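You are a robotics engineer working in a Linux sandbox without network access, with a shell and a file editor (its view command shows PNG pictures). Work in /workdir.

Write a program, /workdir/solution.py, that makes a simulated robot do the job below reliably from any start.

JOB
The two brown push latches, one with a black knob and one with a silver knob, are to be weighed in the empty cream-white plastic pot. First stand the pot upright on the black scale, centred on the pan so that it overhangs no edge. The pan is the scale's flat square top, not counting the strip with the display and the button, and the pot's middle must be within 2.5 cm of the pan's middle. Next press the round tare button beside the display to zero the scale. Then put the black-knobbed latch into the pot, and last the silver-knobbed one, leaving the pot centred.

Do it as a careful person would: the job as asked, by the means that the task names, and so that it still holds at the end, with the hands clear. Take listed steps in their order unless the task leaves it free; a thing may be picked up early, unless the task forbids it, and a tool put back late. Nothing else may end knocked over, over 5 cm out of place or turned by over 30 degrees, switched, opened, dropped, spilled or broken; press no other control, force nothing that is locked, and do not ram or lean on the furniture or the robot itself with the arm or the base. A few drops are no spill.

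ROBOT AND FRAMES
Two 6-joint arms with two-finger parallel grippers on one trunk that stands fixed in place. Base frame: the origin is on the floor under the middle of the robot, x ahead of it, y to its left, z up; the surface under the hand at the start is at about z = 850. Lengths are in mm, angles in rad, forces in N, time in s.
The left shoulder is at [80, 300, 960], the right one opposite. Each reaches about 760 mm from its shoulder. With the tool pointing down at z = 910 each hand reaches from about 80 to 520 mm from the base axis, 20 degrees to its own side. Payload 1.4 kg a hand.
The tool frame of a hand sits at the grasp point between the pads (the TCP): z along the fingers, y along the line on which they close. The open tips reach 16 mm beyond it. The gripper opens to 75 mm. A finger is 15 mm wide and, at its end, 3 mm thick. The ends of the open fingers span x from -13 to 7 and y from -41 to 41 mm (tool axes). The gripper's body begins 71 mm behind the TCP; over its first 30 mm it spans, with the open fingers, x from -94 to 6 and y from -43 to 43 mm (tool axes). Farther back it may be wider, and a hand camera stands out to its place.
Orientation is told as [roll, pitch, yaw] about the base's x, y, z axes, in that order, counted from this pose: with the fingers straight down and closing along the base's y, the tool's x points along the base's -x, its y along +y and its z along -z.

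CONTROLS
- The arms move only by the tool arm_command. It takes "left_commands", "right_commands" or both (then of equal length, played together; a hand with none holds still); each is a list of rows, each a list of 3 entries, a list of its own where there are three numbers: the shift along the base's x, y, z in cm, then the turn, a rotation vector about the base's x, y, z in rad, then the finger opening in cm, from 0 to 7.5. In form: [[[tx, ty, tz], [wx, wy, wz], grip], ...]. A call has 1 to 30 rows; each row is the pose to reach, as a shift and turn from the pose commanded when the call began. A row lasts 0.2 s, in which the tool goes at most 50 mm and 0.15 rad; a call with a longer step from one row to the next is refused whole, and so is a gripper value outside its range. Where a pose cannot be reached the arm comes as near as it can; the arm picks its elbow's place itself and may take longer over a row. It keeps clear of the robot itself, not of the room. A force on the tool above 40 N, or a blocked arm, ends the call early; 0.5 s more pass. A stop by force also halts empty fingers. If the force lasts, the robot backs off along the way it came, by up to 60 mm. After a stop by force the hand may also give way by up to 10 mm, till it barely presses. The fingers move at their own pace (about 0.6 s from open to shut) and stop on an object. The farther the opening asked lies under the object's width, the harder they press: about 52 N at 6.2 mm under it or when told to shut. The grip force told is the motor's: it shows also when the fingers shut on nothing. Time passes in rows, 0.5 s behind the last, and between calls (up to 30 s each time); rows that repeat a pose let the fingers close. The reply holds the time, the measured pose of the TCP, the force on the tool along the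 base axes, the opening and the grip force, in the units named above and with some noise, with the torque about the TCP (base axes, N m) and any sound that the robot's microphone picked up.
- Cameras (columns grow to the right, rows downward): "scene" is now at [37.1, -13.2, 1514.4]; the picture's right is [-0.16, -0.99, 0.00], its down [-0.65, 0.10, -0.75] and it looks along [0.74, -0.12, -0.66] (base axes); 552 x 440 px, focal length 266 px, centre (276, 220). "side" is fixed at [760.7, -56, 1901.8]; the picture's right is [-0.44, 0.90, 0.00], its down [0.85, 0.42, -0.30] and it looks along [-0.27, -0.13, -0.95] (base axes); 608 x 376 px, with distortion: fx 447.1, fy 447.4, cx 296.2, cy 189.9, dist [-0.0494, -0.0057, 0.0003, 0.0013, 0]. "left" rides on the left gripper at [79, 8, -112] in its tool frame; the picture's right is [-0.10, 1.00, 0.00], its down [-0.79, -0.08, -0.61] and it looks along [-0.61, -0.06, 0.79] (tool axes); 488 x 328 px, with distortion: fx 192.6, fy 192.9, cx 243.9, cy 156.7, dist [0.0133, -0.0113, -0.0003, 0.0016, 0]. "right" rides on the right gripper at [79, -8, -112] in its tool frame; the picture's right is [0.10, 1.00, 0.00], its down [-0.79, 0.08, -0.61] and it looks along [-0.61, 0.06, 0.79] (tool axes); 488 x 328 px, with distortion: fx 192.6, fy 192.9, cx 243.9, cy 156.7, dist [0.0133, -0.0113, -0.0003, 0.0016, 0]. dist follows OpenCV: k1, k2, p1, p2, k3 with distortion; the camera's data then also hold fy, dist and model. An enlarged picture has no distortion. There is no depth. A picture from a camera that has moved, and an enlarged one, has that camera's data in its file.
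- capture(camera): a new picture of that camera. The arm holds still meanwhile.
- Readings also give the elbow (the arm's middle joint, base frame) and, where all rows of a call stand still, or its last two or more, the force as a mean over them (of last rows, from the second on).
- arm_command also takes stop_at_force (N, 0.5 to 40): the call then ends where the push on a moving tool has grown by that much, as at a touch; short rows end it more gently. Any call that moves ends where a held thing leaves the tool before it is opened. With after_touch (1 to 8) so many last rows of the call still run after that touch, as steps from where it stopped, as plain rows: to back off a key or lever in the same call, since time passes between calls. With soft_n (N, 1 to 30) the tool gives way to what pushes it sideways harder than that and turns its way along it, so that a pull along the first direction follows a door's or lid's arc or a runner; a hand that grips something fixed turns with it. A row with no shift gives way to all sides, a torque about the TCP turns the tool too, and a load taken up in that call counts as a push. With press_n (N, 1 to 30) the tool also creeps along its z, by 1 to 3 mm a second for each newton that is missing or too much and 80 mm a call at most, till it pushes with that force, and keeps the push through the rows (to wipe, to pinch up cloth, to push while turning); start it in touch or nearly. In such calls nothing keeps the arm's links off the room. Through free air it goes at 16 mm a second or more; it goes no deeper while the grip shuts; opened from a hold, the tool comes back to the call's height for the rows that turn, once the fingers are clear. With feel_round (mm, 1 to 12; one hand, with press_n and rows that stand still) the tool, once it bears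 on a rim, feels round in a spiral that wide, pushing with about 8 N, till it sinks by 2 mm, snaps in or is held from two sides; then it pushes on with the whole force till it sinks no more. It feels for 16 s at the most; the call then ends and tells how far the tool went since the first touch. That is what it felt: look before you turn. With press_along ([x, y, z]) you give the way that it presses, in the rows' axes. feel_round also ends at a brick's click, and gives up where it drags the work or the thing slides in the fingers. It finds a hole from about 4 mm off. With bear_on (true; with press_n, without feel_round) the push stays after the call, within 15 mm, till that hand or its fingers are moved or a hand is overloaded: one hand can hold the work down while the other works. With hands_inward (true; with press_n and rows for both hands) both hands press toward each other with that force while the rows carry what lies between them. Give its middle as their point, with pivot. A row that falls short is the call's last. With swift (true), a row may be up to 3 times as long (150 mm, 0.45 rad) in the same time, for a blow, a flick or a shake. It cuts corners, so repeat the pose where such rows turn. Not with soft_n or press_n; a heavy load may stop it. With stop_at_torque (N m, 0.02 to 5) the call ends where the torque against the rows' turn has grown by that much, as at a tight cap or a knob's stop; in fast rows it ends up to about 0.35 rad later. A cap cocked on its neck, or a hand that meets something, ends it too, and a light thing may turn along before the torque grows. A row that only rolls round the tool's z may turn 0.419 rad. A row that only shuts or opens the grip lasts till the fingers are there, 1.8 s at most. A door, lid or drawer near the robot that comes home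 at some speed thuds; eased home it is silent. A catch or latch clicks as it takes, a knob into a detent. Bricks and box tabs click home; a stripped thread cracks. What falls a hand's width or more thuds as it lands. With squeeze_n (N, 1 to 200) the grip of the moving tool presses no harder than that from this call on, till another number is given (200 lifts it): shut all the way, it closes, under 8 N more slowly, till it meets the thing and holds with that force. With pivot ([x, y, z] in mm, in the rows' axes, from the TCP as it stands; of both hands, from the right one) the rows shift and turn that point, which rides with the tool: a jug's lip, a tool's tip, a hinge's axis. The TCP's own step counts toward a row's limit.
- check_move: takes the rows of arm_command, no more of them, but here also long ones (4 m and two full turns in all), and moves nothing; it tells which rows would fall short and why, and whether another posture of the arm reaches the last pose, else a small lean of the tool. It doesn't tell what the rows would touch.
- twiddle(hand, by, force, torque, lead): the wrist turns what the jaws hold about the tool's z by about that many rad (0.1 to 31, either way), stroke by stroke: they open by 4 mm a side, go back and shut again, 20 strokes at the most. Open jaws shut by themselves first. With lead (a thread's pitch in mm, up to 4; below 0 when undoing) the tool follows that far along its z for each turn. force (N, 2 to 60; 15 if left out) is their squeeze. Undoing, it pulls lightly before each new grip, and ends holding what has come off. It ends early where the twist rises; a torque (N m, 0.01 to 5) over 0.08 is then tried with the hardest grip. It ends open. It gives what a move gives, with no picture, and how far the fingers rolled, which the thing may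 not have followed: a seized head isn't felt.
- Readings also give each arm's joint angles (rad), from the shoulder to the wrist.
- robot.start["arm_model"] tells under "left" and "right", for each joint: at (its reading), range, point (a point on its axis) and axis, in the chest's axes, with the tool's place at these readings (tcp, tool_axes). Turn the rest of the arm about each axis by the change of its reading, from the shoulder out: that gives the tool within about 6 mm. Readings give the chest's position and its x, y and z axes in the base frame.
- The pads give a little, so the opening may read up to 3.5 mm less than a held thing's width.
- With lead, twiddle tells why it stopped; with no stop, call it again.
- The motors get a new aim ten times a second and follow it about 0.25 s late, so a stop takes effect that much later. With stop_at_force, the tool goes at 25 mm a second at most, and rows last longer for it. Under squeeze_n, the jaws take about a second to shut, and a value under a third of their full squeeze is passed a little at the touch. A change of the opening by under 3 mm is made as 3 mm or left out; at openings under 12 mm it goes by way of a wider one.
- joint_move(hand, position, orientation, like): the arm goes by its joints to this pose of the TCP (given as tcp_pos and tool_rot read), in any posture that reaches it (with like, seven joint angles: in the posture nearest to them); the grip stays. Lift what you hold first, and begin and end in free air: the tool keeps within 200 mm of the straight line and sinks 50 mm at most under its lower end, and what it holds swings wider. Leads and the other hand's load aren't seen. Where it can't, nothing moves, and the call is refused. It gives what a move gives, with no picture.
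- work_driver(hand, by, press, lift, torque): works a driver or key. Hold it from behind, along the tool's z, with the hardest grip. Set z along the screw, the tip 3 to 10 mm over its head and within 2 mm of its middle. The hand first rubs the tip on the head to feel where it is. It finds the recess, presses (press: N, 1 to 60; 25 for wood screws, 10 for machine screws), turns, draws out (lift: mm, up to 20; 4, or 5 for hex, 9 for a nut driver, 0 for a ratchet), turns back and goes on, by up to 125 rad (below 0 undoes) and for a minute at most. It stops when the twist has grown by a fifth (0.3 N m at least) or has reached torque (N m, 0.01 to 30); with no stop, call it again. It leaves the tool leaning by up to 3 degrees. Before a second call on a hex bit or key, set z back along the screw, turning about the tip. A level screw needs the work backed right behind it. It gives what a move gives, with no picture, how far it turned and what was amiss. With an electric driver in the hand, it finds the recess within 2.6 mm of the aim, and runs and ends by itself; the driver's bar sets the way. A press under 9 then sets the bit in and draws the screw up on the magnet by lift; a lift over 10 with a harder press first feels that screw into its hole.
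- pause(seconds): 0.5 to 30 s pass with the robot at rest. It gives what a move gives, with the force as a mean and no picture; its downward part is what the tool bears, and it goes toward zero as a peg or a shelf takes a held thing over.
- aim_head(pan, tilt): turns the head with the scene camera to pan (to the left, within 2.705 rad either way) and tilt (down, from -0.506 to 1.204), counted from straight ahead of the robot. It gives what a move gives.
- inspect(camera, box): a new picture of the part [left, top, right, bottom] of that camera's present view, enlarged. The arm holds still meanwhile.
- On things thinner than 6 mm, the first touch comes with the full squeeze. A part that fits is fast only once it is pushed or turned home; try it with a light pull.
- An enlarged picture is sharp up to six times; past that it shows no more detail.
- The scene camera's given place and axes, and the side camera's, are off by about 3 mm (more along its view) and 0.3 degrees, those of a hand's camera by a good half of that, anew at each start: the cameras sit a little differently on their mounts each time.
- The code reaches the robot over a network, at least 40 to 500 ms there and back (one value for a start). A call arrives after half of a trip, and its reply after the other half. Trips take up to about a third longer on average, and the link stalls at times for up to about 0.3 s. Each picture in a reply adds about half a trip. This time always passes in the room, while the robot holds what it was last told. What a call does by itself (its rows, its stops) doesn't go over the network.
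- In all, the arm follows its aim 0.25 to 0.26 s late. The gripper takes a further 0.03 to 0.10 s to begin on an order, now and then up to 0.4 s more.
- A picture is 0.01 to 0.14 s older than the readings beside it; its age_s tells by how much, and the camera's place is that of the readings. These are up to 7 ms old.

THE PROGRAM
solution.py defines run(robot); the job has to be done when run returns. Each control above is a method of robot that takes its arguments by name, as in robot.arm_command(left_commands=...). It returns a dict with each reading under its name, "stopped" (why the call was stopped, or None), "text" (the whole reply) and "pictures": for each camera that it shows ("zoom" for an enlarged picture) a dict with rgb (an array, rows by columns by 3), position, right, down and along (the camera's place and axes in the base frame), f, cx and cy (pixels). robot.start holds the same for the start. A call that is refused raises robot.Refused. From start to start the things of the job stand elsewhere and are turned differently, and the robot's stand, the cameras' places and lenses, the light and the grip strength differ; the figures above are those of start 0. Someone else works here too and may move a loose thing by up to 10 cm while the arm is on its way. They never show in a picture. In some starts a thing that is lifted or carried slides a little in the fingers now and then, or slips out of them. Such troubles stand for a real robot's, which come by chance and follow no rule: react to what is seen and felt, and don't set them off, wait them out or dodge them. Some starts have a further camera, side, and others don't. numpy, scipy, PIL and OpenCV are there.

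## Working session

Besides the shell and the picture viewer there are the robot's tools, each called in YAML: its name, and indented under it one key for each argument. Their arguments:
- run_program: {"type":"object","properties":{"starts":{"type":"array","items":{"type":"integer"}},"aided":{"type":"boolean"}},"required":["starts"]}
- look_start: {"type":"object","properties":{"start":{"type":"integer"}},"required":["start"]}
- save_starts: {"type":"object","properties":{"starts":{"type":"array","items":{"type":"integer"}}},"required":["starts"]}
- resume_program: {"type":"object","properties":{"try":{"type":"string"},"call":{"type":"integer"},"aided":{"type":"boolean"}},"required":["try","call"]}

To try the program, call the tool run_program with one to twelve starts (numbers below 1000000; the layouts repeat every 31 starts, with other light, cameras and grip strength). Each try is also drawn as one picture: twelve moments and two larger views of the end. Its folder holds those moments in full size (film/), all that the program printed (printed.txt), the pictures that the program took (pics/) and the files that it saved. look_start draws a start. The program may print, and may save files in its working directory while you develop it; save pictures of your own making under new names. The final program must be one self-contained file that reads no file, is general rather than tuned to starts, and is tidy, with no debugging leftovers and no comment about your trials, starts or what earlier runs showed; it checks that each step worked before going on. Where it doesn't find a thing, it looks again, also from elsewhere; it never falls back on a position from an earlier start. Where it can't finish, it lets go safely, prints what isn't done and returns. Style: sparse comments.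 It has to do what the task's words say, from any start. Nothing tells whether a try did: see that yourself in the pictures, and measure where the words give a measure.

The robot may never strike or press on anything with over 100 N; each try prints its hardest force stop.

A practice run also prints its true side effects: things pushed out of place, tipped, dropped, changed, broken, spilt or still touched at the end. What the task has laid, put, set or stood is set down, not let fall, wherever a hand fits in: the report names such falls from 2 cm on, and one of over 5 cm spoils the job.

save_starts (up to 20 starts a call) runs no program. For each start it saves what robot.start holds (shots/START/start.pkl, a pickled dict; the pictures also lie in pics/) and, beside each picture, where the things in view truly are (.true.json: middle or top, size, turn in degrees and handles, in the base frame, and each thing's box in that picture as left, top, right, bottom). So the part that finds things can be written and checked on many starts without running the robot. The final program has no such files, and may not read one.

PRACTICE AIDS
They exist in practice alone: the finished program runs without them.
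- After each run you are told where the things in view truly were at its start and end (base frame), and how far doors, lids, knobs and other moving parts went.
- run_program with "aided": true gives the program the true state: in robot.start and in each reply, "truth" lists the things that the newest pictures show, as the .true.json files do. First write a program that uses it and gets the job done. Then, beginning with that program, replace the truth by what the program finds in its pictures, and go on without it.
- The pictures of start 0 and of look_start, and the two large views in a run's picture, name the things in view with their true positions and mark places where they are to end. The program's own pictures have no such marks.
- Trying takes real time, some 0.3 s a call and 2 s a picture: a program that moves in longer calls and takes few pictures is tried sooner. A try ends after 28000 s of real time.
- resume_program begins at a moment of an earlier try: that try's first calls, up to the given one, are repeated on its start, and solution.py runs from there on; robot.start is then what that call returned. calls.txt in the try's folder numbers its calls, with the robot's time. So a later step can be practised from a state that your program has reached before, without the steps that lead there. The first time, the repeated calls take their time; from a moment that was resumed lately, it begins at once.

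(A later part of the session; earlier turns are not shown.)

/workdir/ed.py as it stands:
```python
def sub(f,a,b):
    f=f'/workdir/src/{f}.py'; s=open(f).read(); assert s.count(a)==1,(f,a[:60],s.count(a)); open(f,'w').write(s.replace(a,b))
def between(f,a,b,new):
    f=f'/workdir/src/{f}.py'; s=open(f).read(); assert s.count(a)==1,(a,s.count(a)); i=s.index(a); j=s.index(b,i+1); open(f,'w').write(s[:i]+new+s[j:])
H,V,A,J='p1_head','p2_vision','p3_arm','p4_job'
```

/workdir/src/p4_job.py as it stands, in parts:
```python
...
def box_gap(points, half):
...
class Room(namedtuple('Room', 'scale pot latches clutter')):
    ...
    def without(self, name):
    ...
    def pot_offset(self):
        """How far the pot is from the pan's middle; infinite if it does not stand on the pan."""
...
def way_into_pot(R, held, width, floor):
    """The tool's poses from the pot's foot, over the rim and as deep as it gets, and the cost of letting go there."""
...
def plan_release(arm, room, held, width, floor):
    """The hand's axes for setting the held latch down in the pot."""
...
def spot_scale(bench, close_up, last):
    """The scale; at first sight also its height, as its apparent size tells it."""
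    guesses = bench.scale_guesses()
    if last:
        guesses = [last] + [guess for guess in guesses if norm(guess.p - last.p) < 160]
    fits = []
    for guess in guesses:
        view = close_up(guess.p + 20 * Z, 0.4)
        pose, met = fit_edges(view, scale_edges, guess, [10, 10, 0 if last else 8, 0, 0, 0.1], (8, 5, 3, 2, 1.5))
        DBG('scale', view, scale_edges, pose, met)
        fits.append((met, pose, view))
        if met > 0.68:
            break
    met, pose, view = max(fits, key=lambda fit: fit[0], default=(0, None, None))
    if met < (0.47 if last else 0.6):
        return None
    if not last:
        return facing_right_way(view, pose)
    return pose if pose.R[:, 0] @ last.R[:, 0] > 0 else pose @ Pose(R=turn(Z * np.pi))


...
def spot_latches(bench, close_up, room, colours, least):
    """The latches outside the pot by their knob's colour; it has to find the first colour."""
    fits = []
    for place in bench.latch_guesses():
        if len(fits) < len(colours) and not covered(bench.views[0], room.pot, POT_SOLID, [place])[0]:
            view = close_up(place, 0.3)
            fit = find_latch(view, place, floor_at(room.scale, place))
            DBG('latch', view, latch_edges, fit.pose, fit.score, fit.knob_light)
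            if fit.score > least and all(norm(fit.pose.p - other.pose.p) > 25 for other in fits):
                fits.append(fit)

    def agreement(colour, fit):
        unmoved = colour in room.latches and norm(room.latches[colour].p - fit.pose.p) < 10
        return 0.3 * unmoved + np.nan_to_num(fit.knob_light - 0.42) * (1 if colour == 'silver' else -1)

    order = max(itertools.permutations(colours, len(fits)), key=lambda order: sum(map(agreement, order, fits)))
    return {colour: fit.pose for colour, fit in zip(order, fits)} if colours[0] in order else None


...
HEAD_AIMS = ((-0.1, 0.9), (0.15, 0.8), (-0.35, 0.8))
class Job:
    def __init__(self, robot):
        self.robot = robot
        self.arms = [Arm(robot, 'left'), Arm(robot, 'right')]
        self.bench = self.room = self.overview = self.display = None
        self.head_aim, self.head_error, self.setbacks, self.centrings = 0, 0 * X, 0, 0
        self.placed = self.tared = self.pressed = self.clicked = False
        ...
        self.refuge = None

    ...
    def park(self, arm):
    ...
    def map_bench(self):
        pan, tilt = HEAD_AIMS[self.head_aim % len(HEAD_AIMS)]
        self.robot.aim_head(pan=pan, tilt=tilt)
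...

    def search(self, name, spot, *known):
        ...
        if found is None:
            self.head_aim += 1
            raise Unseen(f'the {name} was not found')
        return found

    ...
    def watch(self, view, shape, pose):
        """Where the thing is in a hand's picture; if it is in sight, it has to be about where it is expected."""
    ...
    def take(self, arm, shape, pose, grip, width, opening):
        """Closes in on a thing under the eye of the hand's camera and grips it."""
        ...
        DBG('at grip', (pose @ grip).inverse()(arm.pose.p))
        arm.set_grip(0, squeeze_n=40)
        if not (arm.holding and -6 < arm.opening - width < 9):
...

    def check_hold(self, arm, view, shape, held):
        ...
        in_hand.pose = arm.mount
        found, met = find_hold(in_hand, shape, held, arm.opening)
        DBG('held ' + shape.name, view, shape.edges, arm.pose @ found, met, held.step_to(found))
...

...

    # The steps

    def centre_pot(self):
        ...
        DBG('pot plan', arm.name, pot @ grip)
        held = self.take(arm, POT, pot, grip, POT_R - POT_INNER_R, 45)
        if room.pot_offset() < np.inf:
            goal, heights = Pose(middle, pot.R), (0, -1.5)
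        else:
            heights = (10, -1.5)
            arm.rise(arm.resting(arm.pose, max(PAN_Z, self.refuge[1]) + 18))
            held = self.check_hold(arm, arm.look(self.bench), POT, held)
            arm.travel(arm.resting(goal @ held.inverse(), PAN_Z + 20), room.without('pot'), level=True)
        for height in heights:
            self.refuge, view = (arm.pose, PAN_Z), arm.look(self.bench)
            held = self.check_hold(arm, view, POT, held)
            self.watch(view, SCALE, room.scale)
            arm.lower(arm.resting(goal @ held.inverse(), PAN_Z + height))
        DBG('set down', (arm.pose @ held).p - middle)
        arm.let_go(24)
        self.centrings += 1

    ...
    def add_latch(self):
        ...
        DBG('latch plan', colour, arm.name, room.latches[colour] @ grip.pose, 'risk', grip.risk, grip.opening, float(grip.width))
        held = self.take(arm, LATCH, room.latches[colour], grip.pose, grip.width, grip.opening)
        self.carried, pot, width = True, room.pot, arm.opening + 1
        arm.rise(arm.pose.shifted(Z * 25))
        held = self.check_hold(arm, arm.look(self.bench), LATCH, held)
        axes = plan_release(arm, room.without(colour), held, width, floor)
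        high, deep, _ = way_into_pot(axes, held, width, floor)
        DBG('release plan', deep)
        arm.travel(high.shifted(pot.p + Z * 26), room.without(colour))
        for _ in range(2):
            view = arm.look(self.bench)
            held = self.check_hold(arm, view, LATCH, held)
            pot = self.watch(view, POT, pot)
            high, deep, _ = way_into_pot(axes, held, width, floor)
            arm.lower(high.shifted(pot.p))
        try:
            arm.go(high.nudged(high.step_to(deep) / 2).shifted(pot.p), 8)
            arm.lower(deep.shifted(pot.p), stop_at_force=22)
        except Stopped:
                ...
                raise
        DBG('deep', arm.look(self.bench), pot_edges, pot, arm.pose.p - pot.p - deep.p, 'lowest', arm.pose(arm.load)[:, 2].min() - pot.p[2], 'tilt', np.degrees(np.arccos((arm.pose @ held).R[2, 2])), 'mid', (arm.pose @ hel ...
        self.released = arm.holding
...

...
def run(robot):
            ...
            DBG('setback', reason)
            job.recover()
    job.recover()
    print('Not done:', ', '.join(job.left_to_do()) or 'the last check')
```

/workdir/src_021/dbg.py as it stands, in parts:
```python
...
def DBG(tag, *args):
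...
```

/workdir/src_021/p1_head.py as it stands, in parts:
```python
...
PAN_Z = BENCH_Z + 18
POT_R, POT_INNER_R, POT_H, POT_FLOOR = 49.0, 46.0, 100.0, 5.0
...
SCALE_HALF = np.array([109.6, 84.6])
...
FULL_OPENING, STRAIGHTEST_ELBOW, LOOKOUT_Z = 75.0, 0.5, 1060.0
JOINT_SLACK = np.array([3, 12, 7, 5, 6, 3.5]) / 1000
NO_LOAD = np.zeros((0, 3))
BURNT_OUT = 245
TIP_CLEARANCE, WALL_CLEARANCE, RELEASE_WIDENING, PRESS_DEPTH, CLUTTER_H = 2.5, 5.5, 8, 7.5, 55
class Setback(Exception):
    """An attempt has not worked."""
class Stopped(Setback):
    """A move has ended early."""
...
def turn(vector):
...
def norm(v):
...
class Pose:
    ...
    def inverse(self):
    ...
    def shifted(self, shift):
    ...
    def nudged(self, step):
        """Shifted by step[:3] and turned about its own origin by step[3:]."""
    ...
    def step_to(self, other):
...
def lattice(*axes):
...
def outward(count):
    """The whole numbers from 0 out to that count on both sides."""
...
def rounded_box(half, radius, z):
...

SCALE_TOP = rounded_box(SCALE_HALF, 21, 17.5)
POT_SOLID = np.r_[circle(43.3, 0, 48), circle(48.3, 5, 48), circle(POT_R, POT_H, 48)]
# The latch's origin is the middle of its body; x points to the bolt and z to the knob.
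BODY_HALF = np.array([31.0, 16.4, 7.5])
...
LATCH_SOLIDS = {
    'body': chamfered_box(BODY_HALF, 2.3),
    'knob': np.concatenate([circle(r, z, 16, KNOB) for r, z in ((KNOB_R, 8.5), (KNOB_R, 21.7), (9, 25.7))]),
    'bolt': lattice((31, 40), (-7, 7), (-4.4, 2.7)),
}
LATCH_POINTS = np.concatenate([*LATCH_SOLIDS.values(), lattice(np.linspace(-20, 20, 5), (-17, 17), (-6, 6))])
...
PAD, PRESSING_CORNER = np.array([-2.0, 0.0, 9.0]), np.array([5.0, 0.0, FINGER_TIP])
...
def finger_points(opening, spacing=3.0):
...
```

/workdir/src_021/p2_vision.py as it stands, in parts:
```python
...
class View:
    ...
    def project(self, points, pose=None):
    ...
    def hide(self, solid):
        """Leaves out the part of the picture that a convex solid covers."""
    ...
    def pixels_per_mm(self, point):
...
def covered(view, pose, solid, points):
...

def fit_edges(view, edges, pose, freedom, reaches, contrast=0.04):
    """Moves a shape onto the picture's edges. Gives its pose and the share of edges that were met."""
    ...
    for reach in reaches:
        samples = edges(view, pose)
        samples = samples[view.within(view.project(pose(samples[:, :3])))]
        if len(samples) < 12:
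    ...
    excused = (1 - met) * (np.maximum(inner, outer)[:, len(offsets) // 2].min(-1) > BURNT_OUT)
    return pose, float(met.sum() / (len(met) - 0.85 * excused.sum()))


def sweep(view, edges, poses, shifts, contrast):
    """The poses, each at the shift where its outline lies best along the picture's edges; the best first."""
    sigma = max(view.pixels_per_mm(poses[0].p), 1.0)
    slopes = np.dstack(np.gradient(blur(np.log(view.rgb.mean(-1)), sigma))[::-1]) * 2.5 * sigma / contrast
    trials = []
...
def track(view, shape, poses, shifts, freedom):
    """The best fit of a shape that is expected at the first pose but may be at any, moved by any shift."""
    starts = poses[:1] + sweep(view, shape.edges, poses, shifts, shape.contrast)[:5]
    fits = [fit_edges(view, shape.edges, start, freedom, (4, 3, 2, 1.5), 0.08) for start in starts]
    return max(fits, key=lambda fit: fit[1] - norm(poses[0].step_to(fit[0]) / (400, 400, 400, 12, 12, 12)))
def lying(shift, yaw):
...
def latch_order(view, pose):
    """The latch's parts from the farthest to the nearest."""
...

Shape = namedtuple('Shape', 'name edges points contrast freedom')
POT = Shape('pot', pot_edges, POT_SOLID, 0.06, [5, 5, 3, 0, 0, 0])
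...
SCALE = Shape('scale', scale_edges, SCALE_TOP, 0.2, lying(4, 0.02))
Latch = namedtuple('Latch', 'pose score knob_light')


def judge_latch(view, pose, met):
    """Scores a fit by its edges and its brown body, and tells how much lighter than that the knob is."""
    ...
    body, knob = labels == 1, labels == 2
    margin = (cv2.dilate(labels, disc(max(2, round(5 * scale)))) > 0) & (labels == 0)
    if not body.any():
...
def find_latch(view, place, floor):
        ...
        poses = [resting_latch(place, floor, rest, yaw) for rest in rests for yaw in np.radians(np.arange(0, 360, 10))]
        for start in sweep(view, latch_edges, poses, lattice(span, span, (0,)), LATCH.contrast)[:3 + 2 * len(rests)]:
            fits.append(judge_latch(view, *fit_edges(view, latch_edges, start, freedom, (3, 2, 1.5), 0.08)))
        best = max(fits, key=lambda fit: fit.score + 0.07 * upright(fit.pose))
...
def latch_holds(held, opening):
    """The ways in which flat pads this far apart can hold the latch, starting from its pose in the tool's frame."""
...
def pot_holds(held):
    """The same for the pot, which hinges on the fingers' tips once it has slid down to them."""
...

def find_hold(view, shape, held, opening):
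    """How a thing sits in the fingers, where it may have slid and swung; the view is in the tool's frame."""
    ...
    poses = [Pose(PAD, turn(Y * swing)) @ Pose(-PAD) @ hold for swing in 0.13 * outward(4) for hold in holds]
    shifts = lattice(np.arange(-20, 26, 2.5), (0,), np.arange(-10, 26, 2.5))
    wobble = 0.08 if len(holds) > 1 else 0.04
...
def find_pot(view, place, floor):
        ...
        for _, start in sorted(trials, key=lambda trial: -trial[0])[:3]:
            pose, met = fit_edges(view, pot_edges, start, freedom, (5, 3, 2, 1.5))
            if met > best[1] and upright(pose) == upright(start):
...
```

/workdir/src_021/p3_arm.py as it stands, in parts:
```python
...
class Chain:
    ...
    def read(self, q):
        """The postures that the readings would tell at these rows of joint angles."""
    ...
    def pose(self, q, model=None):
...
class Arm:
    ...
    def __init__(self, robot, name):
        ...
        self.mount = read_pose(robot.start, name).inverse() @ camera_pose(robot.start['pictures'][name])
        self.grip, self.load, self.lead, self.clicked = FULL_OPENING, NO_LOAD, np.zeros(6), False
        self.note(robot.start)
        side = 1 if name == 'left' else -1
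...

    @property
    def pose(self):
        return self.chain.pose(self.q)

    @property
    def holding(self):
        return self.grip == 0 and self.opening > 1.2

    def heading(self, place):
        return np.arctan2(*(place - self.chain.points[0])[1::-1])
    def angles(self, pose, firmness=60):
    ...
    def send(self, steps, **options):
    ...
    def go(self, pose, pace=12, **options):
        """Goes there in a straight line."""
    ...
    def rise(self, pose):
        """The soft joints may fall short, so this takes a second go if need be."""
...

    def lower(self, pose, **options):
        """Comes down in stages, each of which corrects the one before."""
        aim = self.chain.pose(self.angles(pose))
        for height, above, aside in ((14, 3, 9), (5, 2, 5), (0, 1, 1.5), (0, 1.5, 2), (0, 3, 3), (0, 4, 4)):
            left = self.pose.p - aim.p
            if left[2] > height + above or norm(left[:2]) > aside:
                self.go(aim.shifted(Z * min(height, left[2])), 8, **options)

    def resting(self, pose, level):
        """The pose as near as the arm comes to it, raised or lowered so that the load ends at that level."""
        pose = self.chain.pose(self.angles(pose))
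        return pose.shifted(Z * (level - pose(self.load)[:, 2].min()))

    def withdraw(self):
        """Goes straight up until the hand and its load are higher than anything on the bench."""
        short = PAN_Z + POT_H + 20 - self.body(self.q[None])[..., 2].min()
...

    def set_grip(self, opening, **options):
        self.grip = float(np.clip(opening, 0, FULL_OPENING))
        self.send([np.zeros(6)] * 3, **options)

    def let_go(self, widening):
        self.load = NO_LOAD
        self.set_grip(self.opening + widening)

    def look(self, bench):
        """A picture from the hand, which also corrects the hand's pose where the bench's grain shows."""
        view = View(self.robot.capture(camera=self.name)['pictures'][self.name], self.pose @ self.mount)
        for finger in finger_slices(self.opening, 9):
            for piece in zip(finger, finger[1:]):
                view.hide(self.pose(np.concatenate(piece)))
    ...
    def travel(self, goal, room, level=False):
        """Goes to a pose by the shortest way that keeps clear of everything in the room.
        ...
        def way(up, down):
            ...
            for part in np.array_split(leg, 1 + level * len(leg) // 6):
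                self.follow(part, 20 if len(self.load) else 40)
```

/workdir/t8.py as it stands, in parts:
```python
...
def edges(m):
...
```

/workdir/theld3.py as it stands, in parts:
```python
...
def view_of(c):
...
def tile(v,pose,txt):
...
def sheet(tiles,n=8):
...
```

View /workdir/v/a.png

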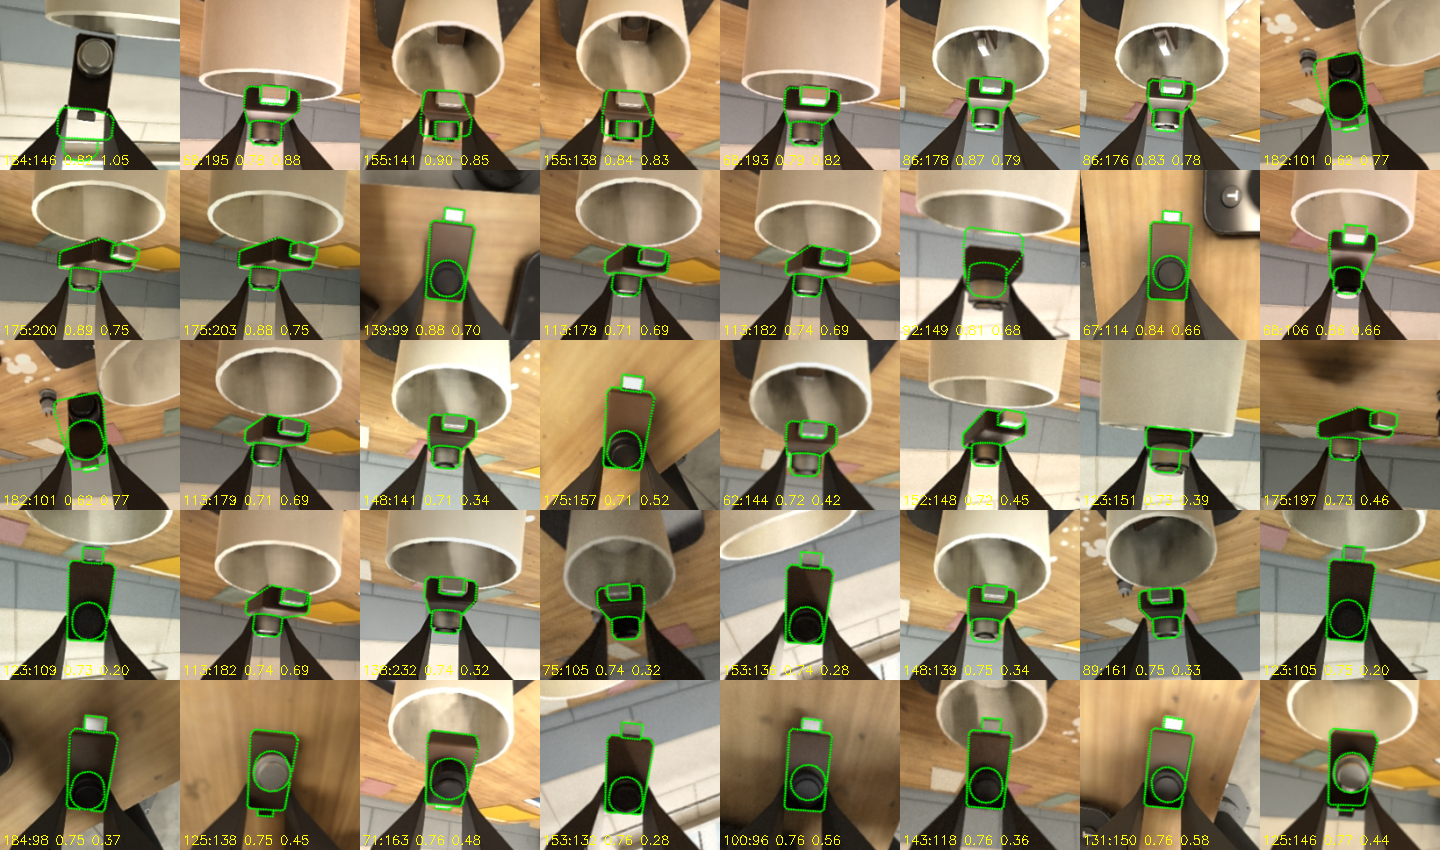

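```bash
cd /workdir && python - <<'E'
from ed import *
sub(V,'''def fit_edges(view, edges, pose, freedom, reaches, contrast=0.04):''','''def fit_edges(view, shape, pose, freedom, reaches, contrast=0.04):''')
sub(V,'''        samples = edges(view, pose)
        samples = samples[view.within''','''        samples = shape.edges(view, pose)
        samples = samples[view.within''')
sub(V,"(len(met) - 0.85 * excused.sum()))","(len(met) - shape.glare * excused.sum()))")
sub(V,"def sweep(view, edges, poses, shifts, contrast):","def sweep(view, shape, poses, shifts):")
sub(V,"[::-1]) * 2.5 * sigma / contrast","[::-1]) * 2.5 * sigma / shape.contrast")
sub(V,'''        samples = edges(view, pose)
        uv = view.project(pose(samples[:, :3]) + shifts[:, None])''','''        samples = shape.edges(view, pose)
        uv = view.project(pose(samples[:, :3]) + shifts[:, None])''')
sub(V,"sweep(view, shape.edges, poses, shifts, shape.contrast)[:5]","sweep(view, shape, poses, shifts)[:5]")
sub(V,"fits = [fit_edges(view, shape.edges, start,","fits = [fit_edges(view, shape, start,")
between(V,"Shape = namedtuple(","Latch = namedtuple(","""# Glare tells how far an edge that is lost in a burnt-out patch is forgiven.
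Shape = namedtuple('Shape', 'name edges points contrast glare freedom')
POT = Shape('pot', pot_edges, POT_SOLID, 0.06, 0.85, [5, 5, 3, 0, 0, 0])
LATCH = Shape('latch', latch_edges, LATCH_POINTS, 0.2, 0, [4, 4, 2, 0, 0, 0.08])
SCALE = Shape('scale', scale_edges, SCALE_TOP, 0.2, 0.85, lying(4, 0.02))
""")
sub(V,"sweep(view, latch_edges, poses, lattice(span, span, (0,)), LATCH.contrast)[","sweep(view, LATCH, poses, lattice(span, span, (0,)))[")
sub(V,"*fit_edges(view, latch_edges, start,","*fit_edges(view, LATCH, start,")
sub(V,"fit_edges(view, pot_edges, start,","fit_edges(view, POT, start,")
sub(J,"fit_edges(view, scale_edges, guess,","fit_edges(view, SCALE, guess,")
between(V,"def find_hold(","    shifts = lattice(np.arange(-20, 26","""def find_hold(view, shape, held, opening, down):
    \"\"\"How a thing sits in the fingers, where it may have slid and swung; all is in the tool's frame.\"\"\"
    holds, swings = pot_holds(held), 0.13 * outward(4)
    if shape is LATCH:
        lever = held.p - PAD
        hanging = np.arctan2(np.cross(lever, down)[1], lever[::2] @ down[::2])
        holds = latch_holds(held, opening)
        swings = np.r_[swings, np.sign(hanging) * np.arange(0.65, abs(hanging) + 0.5, 0.13)]
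    poses = [Pose(PAD, turn(Y * swing)) @ Pose(-PAD) @ hold for swing in swings for hold in holds]
""")
sub(J,"find_hold(in_hand, shape, held, arm.opening)","find_hold(in_hand, shape, held, arm.opening, -Z @ arm.pose.R)")
E
cat > t15.py <<'E'
from theld3 import *
from multiprocessing import Pool
cv2.setNumThreads(1)
def one(c):
    t=time.time(); held=Pose(*c[5]); found,met=find_hold(view_of(c),LATCH,held,c[4],c[6]); return (found.p,found.R),met,time.time()-t
with Pool(2) as p: R=p.map(one,C)
tiles=[]; print(np.percentile([r[1] for r in R],[0,1,5,50]).round(2).tolist(),np.percentile([r[2] for r in R],[50,100]))
for c,(f,met,t) in zip(C,R):
    old=Pose(*c[5]).nudged(c[8]); d=old.step_to(Pose(*f))
    if norm(d[:3])>3 or norm(d[3:])>.15 or met<.66:
        print(c[0],c[1],'%.2f>%.2f'%(c[7],met),d[:3],'%.2f'%norm(d[3:])); tiles.append(tile(view_of(c),Pose(*f),'%s:%d %.2f'%(c[0][9:],c[1],met)))
sheet(tiles)
E
OMP_NUM_THREADS=1 timeout 570 python t15.py
```

```text
[0.69, 0.73, 0.77, 0.88] [0.2 1. ]
012_start62 136 0.80>0.79 [-0.5 -0.  -5.4] 0.08
012_start62 144 0.72>0.88 [ 3.1  0.2 -0.6] 0.09
012_start64 138 0.92>0.86 [ 0.2  0.3 -4.6] 0.24
012_start64 143 0.92>0.83 [ 0.6 -1.  -3.2] 0.09
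012_start64 180 0.93>0.92 [ 1.2 -1.4 -3. ] 0.03
012_start65 105 0.85>0.86 [ 1.2 -0.9 -2.3] 0.21
012_start66 98 0.80>0.90 [ 0.5 -0.7 -2.9] 0.25
012_start67 157 0.92>0.90 [ 1.3 -0.9 -3.3] 0.03
012_start67 162 0.90>0.86 [ 1.6  1.2 -3. ] 0.04
012_start68 106 0.86>0.89 [ 0.  -1.  -5.2] 0.06
012_start68 159 0.81>0.86 [ 0.9 -0.9 -3. ] 0.03
012_start68 189 0.79>0.82 [-0.8 -0.6 -6.6] 0.10
012_start69 96 0.85>0.83 [-0.2 -0.1 -3.4] 0.24
012_start69 144 0.80>0.87 [-1.6 -1.1 -6.3] 0.12
012_start69 148 0.79>0.87 [-1.7  0.2 -5.7] 0.13
012_start70 135 0.85>1.00 [ 2.9 -2.1 -1. ] 0.16
012_start70 139 0.85>1.00 [ 3.1  0.1 -1. ] 0.18
012_start75 98 0.83>0.80 [ 3.5  1.1 -2.7] 0.09
012_start75 101 0.81>0.82 [ 3.  -0.8 -2.3] 0.03
012_start75 105 0.74>0.84 [ 3.  -0.5 -2.2] 0.05
012_start92 105 0.78>0.84 [ 1.  -0.8 -2.2] 0.20
012_start92 108 0.78>0.79 [ 0.8 -0.8 -1.9] 0.15
012_start92 149 0.81>1.00 [-6.6  1.7 -5.8] 0.07
017_start100 96 0.76>0.75 [-0.6  0.4  0.6] 0.16
017_start100 101 0.84>0.79 [ 0.2 -2.  -3.2] 0.20
017_start100 104 0.79>0.83 [-0.2 -1.5 -2.8] 0.19
017_start100 135 1.00>1.00 [7.4 1.  4.7] 0.30
017_start100 139 0.90>0.93 [-6.6 -1.2 -4.6] 0.28
017_start123 151 0.73>0.77 [-2.7  0.3  2.9] 0.05
017_start85 199 0.93>0.97 [3.6 0.2 4.8] 0.18
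017_start88 121 0.91>0.89 [0.2 1.1 0.3] 0.21
017_start88 154 0.78>0.69 [-6.2 -0.8  2.2] 0.47
017_start89 126 0.82>0.87 [ 0.1 -0.5  0.2] 0.23
017_start93 104 0.85>0.91 [ 0.6  0.9 -0.6] 0.25
018_start125 142 0.79>0.84 [-0.4 -1.7  3.9] 0.17
018_start125 146 0.77>0.81 [-0.3  0.1  9.1] 0.29
018_start154 152 0.96>0.97 [2.7 4.6 2.6] 0.04
019_start136 148 0.87>0.88 [-1.1 -0.8 -2.7] 0.06
019_start139 102 0.78>0.81 [-0.5 -0.1  1.6] 0.15
019_start140 126 0.78>0.77 [0.3 0.1 0.6] 0.21
019_start152 145 0.81>0.80 [-0.2 -0.2 -3.2] 0.03
020_start137 103 0.85>0.82 [-2.2 -0.8  4. ] 0.05
020_start155 138 0.84>0.79 [ 0.1  0.5 -0.1] 0.52
020_start155 141 0.90>0.82 [ 0.3  1.9 -0.1] 0.53
020_start162 101 0.85>0.77 [ 1.5  0.3 -1. ] 0.26
020_start162 104 0.82>0.88 [-1.1 -1.1 -0.5] 0.22
020_start162 107 0.80>0.87 [-1.  -0.7 -0.1] 0.19
021_start182 101 0.62>0.88 [-2.7  2.2 23. ] 1.12
021_start184 146 0.82>0.83 [24.4  5.7 36.1] 1.70
```

View /workdir/v/a.png

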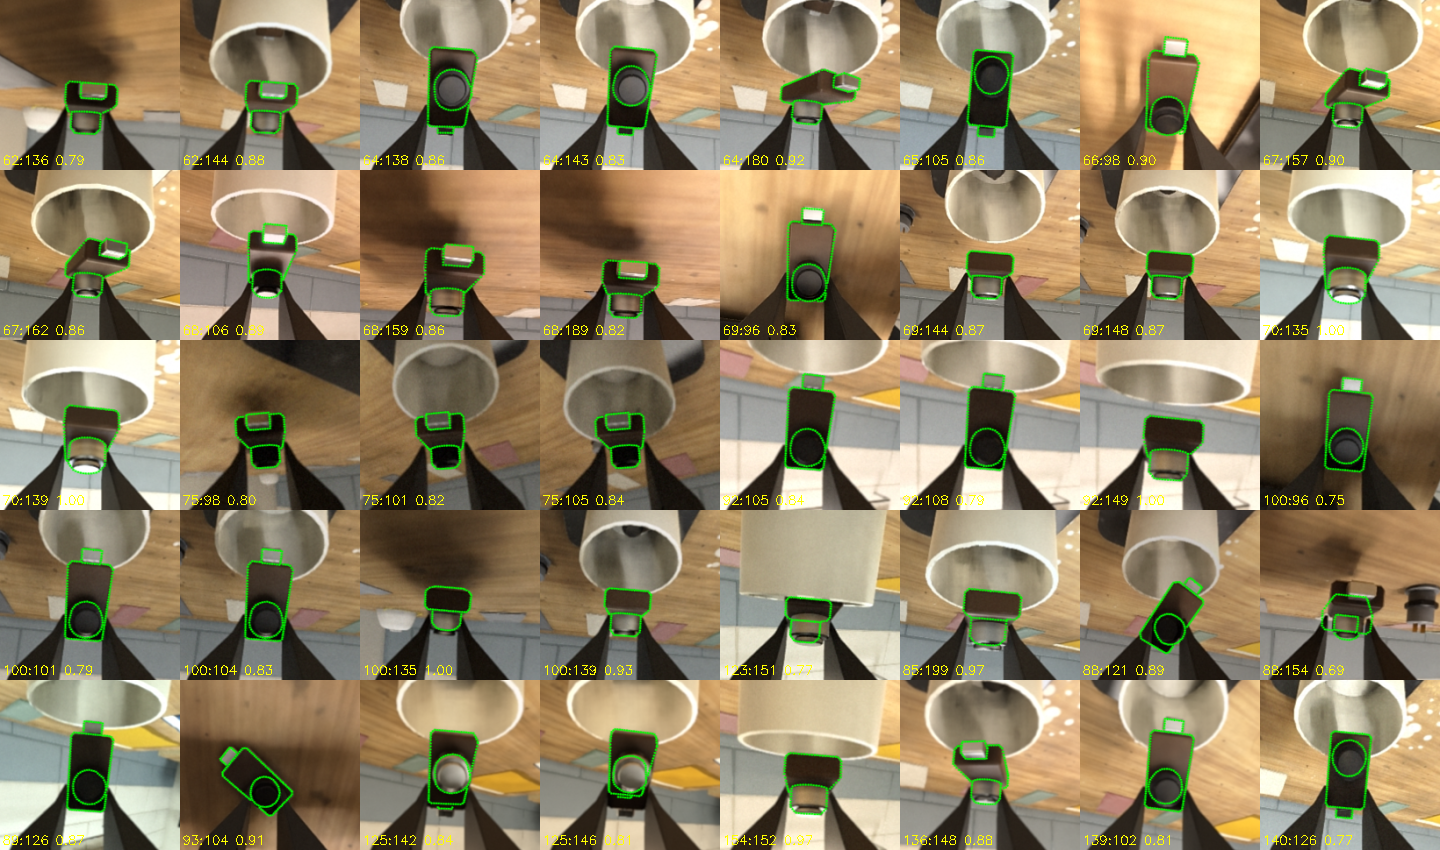

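```bash
cd /workdir && python - <<'E'
from ed import *
sub(V,"sweep(view, shape, poses, shifts)[:5]","sweep(view, shape, poses, shifts)[:12]")
s=open('t15.py').read().replace("if norm(d[:3])>3 or norm(d[3:])>.15 or met<.66:","if (norm(d[:3])>4 or norm(d[3:])>.25 or met<.7) and c[0][:3]!='012' or c[0][9:] in('88','125','155'):")
open('t15.py','w').write(s)
E
OMP_NUM_THREADS=1 timeout 570 python t15.py
```

```text
[0.69, 0.74, 0.78, 0.88] [0.3 1.1]
017_start100 135 1.00>1.00 [7.4 1.  4.7] 0.30
017_start100 139 0.90>0.98 [-10.4   0.1  -7. ] 0.47
017_start113 182 0.74>0.79 [ 2.9 -1.2 -3.8] 0.08
017_start85 199 0.93>0.97 [3.6 0.2 4.8] 0.18
017_start87 197 0.84>0.83 [ 0.7  0.2 -5. ] 0.18
017_start88 114 0.85>0.87 [-0.7  0.2  0.2] 0.01
017_start88 118 0.88>0.89 [0.6 0.2 0.1] 0.01
017_start88 121 0.91>0.89 [0.2 1.1 0.3] 0.21
017_start88 154 0.78>0.69 [-6.2 -0.8  2.2] 0.47
017_start88 157 0.80>0.80 [-0.2 -0.3 -0.2] 0.01
017_start88 160 0.81>0.82 [0.2 1.6 0.9] 0.01
018_start125 98 0.82>0.80 [-0.4 -0.1  1.2] 0.01
018_start125 103 0.87>0.90 [-0.1  0.1  0.1] 0.01
018_start125 106 0.87>0.88 [-0.3  0.4 -0. ] 0.01
018_start125 138 0.75>0.83 [-0.1  0.2  0.6] 0.06
018_start125 142 0.79>0.84 [-0.4 -1.7  3.9] 0.17
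018_start125 146 0.77>0.81 [-0.7  0.8 -1.7] 0.17
018_start126 180 0.78>0.84 [ 1.5 -1.5 -3.7] 0.04
018_start148 141 0.71>0.69 [-0.5 -0.7 -0. ] 0.01
018_start154 152 0.96>0.97 [2.8 4.5 2.5] 0.03
020_start137 103 0.85>0.82 [-2.2 -0.8  4. ] 0.05
020_start138 228 0.79>0.83 [-4.1  1.8  5.3] 0.06
020_start155 97 0.94>0.94 [0.4 0.1 0.3] 0.01
020_start155 100 0.96>0.96 [ 0.  -0.5 -0.2] 0.02
020_start155 104 0.88>0.88 [-0.   0.2  0.1] 0.01
020_start155 134 0.85>0.85 [ 0.3 -0.3  0. ] 0.01
020_start155 138 0.84>0.79 [ 0.1  0.5 -0.1] 0.52
020_start155 141 0.90>0.82 [ 0.3  1.9 -0.1] 0.53
020_start162 101 0.85>0.78 [ 1.5  0.2 -1. ] 0.26
021_start178 163 0.93>0.95 [ 6.3 -3.2  2. ] 0.31
021_start182 101 0.62>0.88 [-2.7  2.2 23. ] 1.12
021_start184 146 0.82>0.85 [-0.   4.2 -0. ] 0.06
```

View /workdir/v/a.png

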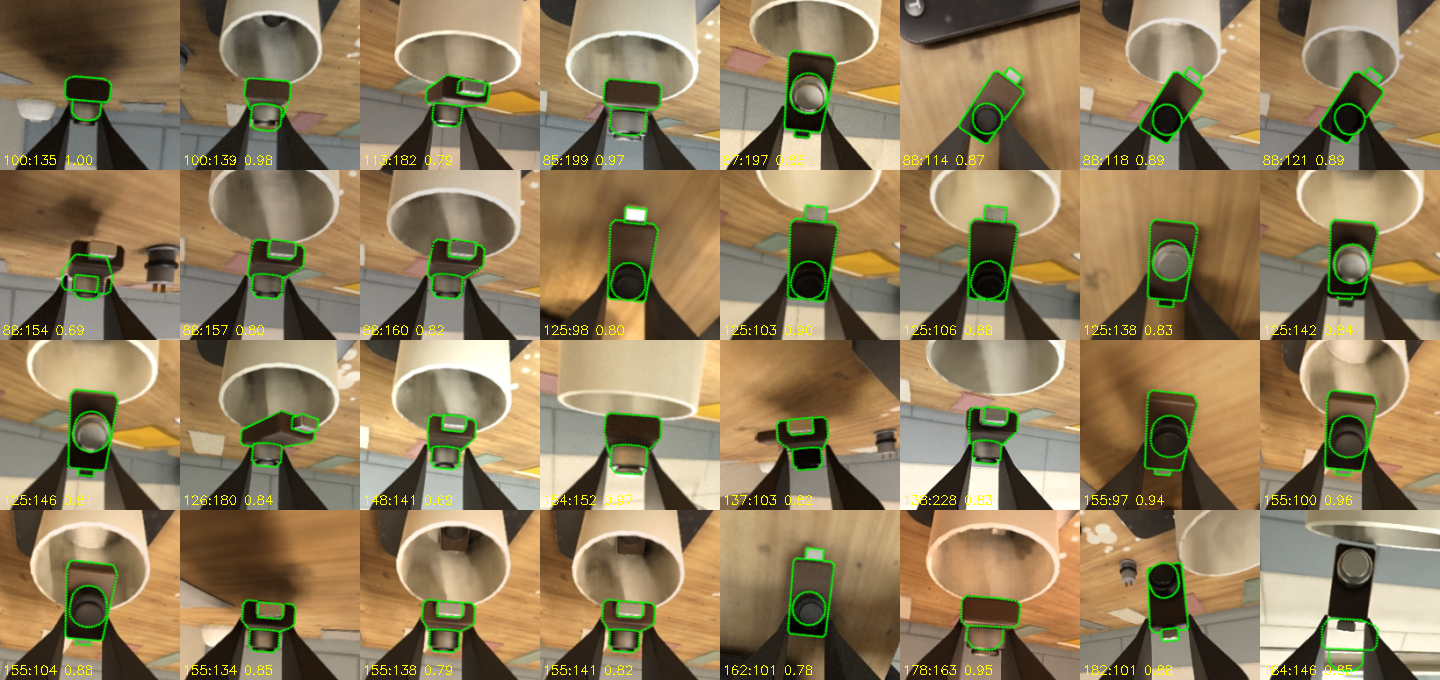

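```bash
cd /workdir && python - <<'E'
from ed import *
sub(V,'''    fits = [fit_edges(view, shape, start, freedom, (4, 3, 2, 1.5), 0.08) for start in starts]
''','''    fits = [fit_edges(view, shape, start, freedom, (4, 3, 2, 1.5), 0.08) for start in starts]
    if shape is LATCH:
        fits = [(pose, met * darkness(view, pose)) for pose, met in fits]
''')
between(V,"def judge_latch(","    margin = (cv2.dilate(labels",'''def latch_labels(view, pose):
    """The picture's pixels by part: 1 for the body, 2 for the knob, 3 for the bolt."""
    labels = np.zeros(view.usable.shape, np.uint8)
    for name in latch_order(view, pose):
        hull = cv2.convexHull(np.int32(view.project(pose(LATCH_SOLIDS[name])).round()))
        cv2.fillConvexPoly(labels, hull, 1 + list(LATCH_SOLIDS).index(name))
    return labels


def darkness(view, pose):
    """How far the picture is dark where the latch's body would be, from 0 to 1."""
    light, body = view.rgb.mean(-1), latch_labels(view, pose) * view.usable == 1
    return min((light[body] < 0.68 * np.percentile(light, 80)).sum() / (0.85 * body.sum() + 1), 1)


def judge_latch(view, pose, met):
    """Scores a fit by its edges and its brown body, and tells how much lighter than that the knob is."""
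    labels, scale = latch_labels(view, pose), view.pixels_per_mm(pose.p)
    body, knob = labels == 1, labels == 2
''')
sub(V,"sweep(view, shape, poses, shifts)[:12]","sweep(view, shape, poses, shifts)[:10]")
s=open('t15.py').read().replace("c[0][9:] in('88','125','155')","(c[0][9:],c[1]) in(('88',154),('125',142),('125',146),('155',138),('155',141))")
open('t15.py','w').write(s)
E
OMP_NUM_THREADS=1 timeout 570 python t15.py
```

```text
[0.69, 0.73, 0.77, 0.88] [0.3 1. ]
017_start100 135 1.00>1.00 [7.4 1.  4.7] 0.30
017_start100 139 0.90>0.98 [-10.4   0.1  -7. ] 0.47
017_start113 182 0.74>0.79 [ 2.9 -1.2 -3.8] 0.08
017_start85 199 0.93>0.97 [3.6 0.2 4.8] 0.18
017_start87 197 0.84>0.83 [ 0.7  0.2 -5. ] 0.18
017_start88 154 0.78>0.69 [-6.2 -0.8  2.2] 0.47
018_start125 142 0.79>0.84 [-0.4 -1.7  3.9] 0.17
018_start125 146 0.77>0.81 [-0.7  0.8 -1.7] 0.17
018_start126 180 0.78>0.84 [ 1.5 -1.5 -3.7] 0.04
018_start148 141 0.71>0.69 [-0.5 -0.7 -0. ] 0.01
018_start154 152 0.96>0.97 [2.8 4.5 2.5] 0.03
020_start137 103 0.85>0.82 [-2.2 -0.8  4. ] 0.05
020_start155 138 0.84>0.79 [ 0.1  0.5 -0.1] 0.52
020_start155 141 0.90>0.82 [ 0.3  1.9 -0.1] 0.53
020_start162 101 0.85>0.78 [ 1.5  0.2 -1. ] 0.26
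021_start178 163 0.93>0.95 [ 6.3 -3.2  2. ] 0.31
021_start182 101 0.62>0.88 [-2.7  2.2 23. ] 1.12
021_start184 146 0.82>0.83 [24.4  5.7 36.1] 1.70
```

View /workdir/v/a.png

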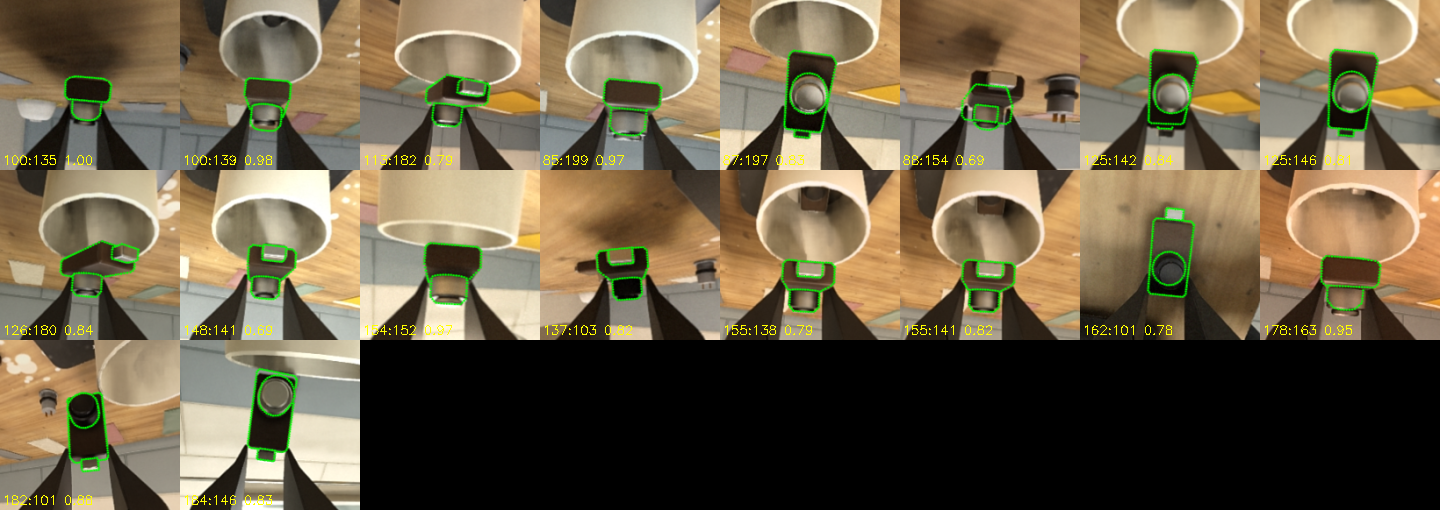

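```bash
cd /workdir && python - <<'E'
from ed import *
sub(H,"NO_LOAD = np.zeros((0, 3))\n","")
sub(H,"SCALE_TOP = rounded_box(SCALE_HALF, 21, 17.5)\n","SCALE_TOP = rounded_box(SCALE_HALF, 21, 17.5)\nSCALE_SOLID = np.r_[SCALE_TOP, SCALE_TOP * (1, 1, 0)]\n")
sub(A,"""        self.grip, self.load, self.lead, self.clicked = FULL_OPENING, NO_LOAD, np.zeros(6), False
""","""        self.grip, self.lead, self.clicked = FULL_OPENING, np.zeros(6), False
        self.thing = self.held = None
""")
sub(A,'''    def heading(self, place):''','''    @property
    def load(self):
        """The points of the thing in the hand, in the tool's frame."""
        return self.held(self.thing.points) if self.thing else np.zeros((0, 3))

    def heading(self, place):''')
between(A,"    def lower(self","    def resting(",'''    def lower(self, pose, **options):
        """Comes down in stages, each of which corrects the one before."""
        aim, shortfall = self.chain.pose(self.angles(pose)), 0
        for height, above, aside in ((14, 3, 9), (5, 2, 5), (0, 1, 1.5), (0, 1.5, 2), (0, 3, 3), (0, 4, 4)):
            left = self.pose.p - aim.p
            if left[2] > height + above or norm(left[:2]) > aside:
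                stage = aim.shifted(Z * min(height, left[2]))
                self.go(stage, 8, **options)
                shortfall += self.pose.p[2] - stage.p[2]
                DBG('shortfall', shortfall)
            if shortfall > 36:
                self.go(self.pose.shifted(Z * (shortfall - 10)), 8)
                raise Stopped(f'the {self.name} hand has met something on its way down')

''')
between(A,"    def set_grip(","    def look(",'''    def set_grip(self, opening, **options):
        """A stop can cut the call short while the fingers still move, so it may take a second one."""
        self.grip = float(np.clip(opening, 0, FULL_OPENING))
        try:
            self.send([np.zeros(6)] * 3, **options)
        except Stopped:
            self.send([np.zeros(6)] * 3, **options)

    def let_go(self, widening):
        self.thing = None
        self.set_grip(self.opening + widening)

''')
sub(A,"20 if len(self.load) else 40","20 if self.thing else 40")

sub(J,"""            if fit.score > least and all(norm(fit.pose.p - other.pose.p) > 25 for other in fits):
""","""            on_scale = box_gap(room.scale.inverse()(fit.pose.p)[:2], SCALE_HALF) < -8
            in_sight = on_scale or not covered(view, room.scale, SCALE_SOLID, [fit.pose.p])[0]
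            if fit.score > least and in_sight and all(norm(fit.pose.p - other.pose.p) > 25 for other in fits):
""")
sub(J,"self.head_aim, self.head_error, self.setbacks, self.centrings = 0, 0 * X, 0, 0","self.head_error = 0 * X\n        self.vain_searches = self.setbacks = self.centrings = 0")
sub(J,"HEAD_AIMS[self.head_aim % len(HEAD_AIMS)]","HEAD_AIMS[self.vain_searches % len(HEAD_AIMS)]")
sub(J,"self.head_aim += 1","self.vain_searches += 1")
between(J,"        arm.set_grip(0, squeeze_n=40)","    # The steps",'''        arm.thing, arm.held = shape, arm.pose.inverse() @ pose
        self.refuge = arm.pose, pose(shape.points)[:, 2].min()
        arm.set_grip(0, squeeze_n=40)
        if not (arm.holding and -6 < arm.opening - width < 9):
            arm.let_go(opening)
            raise Setback(f'the fingers missed the {shape.name}')
        arm.held = arm.pose.inverse() @ Pose(pose.p, (arm.pose @ grip.inverse()).R)

    def see_hold(self, arm):
        """Finds how the thing sits in the fingers now. Gives the hand's picture, with the thing left out."""
        view = arm.look(self.bench)
        in_hand = copy.copy(view)
        in_hand.pose = arm.mount
        found, met = find_hold(in_hand, arm.thing, arm.held, arm.opening, -Z @ arm.pose.R)
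        DBG('held ' + arm.thing.name, view, arm.thing.edges, arm.pose @ found, met, arm.held.step_to(found))
        if met > 0.5:
            arm.held = found
        view.hide(arm.pose(arm.load))
        return view

    def check_hold(self, arm):
        """The same, but the thing has to be there, and the pot has to be held by more than the fingers' tips."""
        if not arm.holding:
            raise Setback(f'the {arm.thing.name} has slipped out')
        view = self.see_hold(arm)
        if arm.thing is POT:
            depth = POT_H - arm.held.inverse()(finger_points(0))[:, 2].min()
            DBG('pot depth', depth, 'tilt', np.degrees(np.arccos((arm.pose @ arm.held).R[2, 2])))
            if depth < 7 or arm.opening < 2:
                raise Setback('the pot has slid down in the fingers')
        return view

    def put_down(self, arm):
        """Takes what the hand holds to the last place where it could safely stand."""
        pose, floor = self.refuge
        if norm((pose.p - arm.pose.p)[:2]) > 15:
            room = self.room.without('pot' if arm.thing is POT else self.to_add[0])
            if room.pot:
                arm.withdraw()
            self.see_hold(arm)
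            arm.travel(arm.resting(pose, floor + 20), room, level=True)
        arm.lower(arm.resting(pose, floor - 1))

    def recover(self):
        """Puts down what a hand still holds, and takes the hands out of the way."""
        self.setbacks += 1
        for arm in self.arms:
            try:
                if arm.thing:
                    arm.set_grip(0)
                    if arm.holding:
                        self.put_down(arm)
            except Exception as reason:
                print(f'While putting down: {reason}')
            try:
                if arm.thing:
                    arm.let_go(20)
                self.park(arm)
            except Exception as reason:
                print(f'While clearing the hands: {reason}')

''')
between(J,"        held = self.take(arm, POT,","        arm.let_go(24)",'''        self.take(arm, POT, pot, grip, POT_R - POT_INNER_R, 45)
        if room.pot_offset() < np.inf:
            goal, heights = Pose(middle, pot.R), (0, -1.5)
        else:
            heights = (10, -1.5)
            arm.rise(arm.resting(arm.pose, max(PAN_Z, self.refuge[1]) + 18))
            self.check_hold(arm)
            arm.travel(arm.resting(goal @ arm.held.inverse(), PAN_Z + 20), room.without('pot'), level=True)
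        for height in heights:
            self.refuge = arm.pose, PAN_Z
            self.watch(self.check_hold(arm), SCALE, room.scale)
            arm.lower(arm.resting(goal @ arm.held.inverse(), PAN_Z + height))
        DBG('set down', (arm.pose @ arm.held).p - middle)
''')
between(J,"        held = self.take(arm, LATCH,","        try:\n            arm.go(high.nudged",'''        self.take(arm, LATCH, room.latches[colour], grip.pose, grip.width, grip.opening)
        self.carried, room, pot, width = True, room.without(colour), room.pot, arm.opening + 1
        arm.rise(arm.pose.shifted(Z * 25))
        self.check_hold(arm)
        axes = plan_release(arm, room, arm.held, width, floor)
        high, deep, _ = way_into_pot(axes, arm.held, width, floor)
        DBG('release plan', deep)
        # The latch has to clear the rim even if it swings down on the way.
        dangling = norm((arm.load - PAD)[:, ::2]).max()
        taller = pot.shifted(Z * max(POT_H + dangling - high(PAD)[2], 10))
        arm.travel(high.shifted(taller.p + Z * 16), room._replace(pot=taller))
        for _ in range(2):
            pot = self.watch(self.check_hold(arm), POT, pot)
            high, deep, _ = way_into_pot(axes, arm.held, width, floor)
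            arm.lower(high.shifted(pot.p))
''')
s=open('src/p4_job.py').read()
s=s.replace("(arm.pose @ held).R[2, 2])), 'mid', (arm.pose @ held).p[2]","(arm.pose @ arm.held).R[2, 2])), 'mid', (arm.pose @ arm.held).p[2]")
open('src/p4_job.py','w').write(s)
sub(J,"""            job.recover()
    job.recover()
""","""            job.recover()
            if job.vain_searches > 4:
                break
    job.recover()
""")
E
grep -n "held\b" src/p4_job.py | grep -v "arm.held" | cut -c1-140; grep -n "load" src/p*.py hook_*.py | cut -c1-150
```

```text
133:def way_into_pot(R, held, width, floor):
135:    latch, hand = held(LATCH_POINTS) @ R.T, finger_points(width + RELEASE_WIDENING) @ R.T
151:    fall = deep - floor + (latch[:, 2].min() + (R @ held.p)[2] - BODY_HALF[2]) / 2
152:    on_end = max(abs(R[2] @ held.R[:, 0]) - 0.75, 0)
167:def plan_release(arm, room, held, width, floor):
168:    """The hand's axes for setting the held latch down in the pot."""
169:    ways = [way_into_pot(R, held, width, floor) for _, R in pot_approaches(arm, room)]
395:        """The same, but the thing has to be there, and the pot has to be held by more than the fingers' tips."""
src/p3_arm.py:135:    def load(self):
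src/p3_arm.py:200:        """The pose as near as the arm comes to it, raised or lowered so that the load ends at that level."""
src/p3_arm.py:202:        return pose.shifted(Z * (level - pose(self.load)[:, 2].min()))
src/p3_arm.py:205:        """Goes straight up until the hand and its load are higher than anything on the bench."""
src/p3_arm.py:242:        """Points of the hand, its load and the forearm at each row of joint angles."""
src/p3_arm.py:244:        hand = np.r_[hand_points(self.opening, 9), self.load] @ posture.R.swapaxes(1, 2) + posture.p[:, None]
src/p3_arm.py:252:        A level way runs in straight lines and slowly, for a load that has to stay upright.
src/p4_job.py:391:        view.hide(arm.pose(arm.load))
src/p4_job.py:489:        dangling = norm((arm.load - PAD)[:, ::2]).max()
src/p4_job.py:500:            if not arm.holding or arm.pose(arm.load)[:, 2].min() > pot.p[2] + POT_H - 20:
src/p4_job.py:502:        DBG('deep', arm.look(self.bench), pot_edges, pot, arm.pose.p - pot.p - deep.p, 'lowest', arm.pose(arm.load)[:, 2].min() - po
hook_drop.py:10:    if HOOK['done'] or len(self.load) != len(POT_SOLID): return _follow(self, q, pace, **options)
hook_drop.py:13:        mid = self.chain.pose(row)(self.load).mean(0)
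hook_slide.py:5:    if HOOK['done'] or len(self.load) != len(POT_SOLID): return _travel(self, goal, room, level)
hook_slide.py:8:    depth = self.pose(self.load)[:, 2].max() - self.pose(finger_points(0))[:, 2].min()
```

```bash
cd /workdir && python build.py && rm -rf src_022 && cp -r src src_022
```

```text
1545 lines
```

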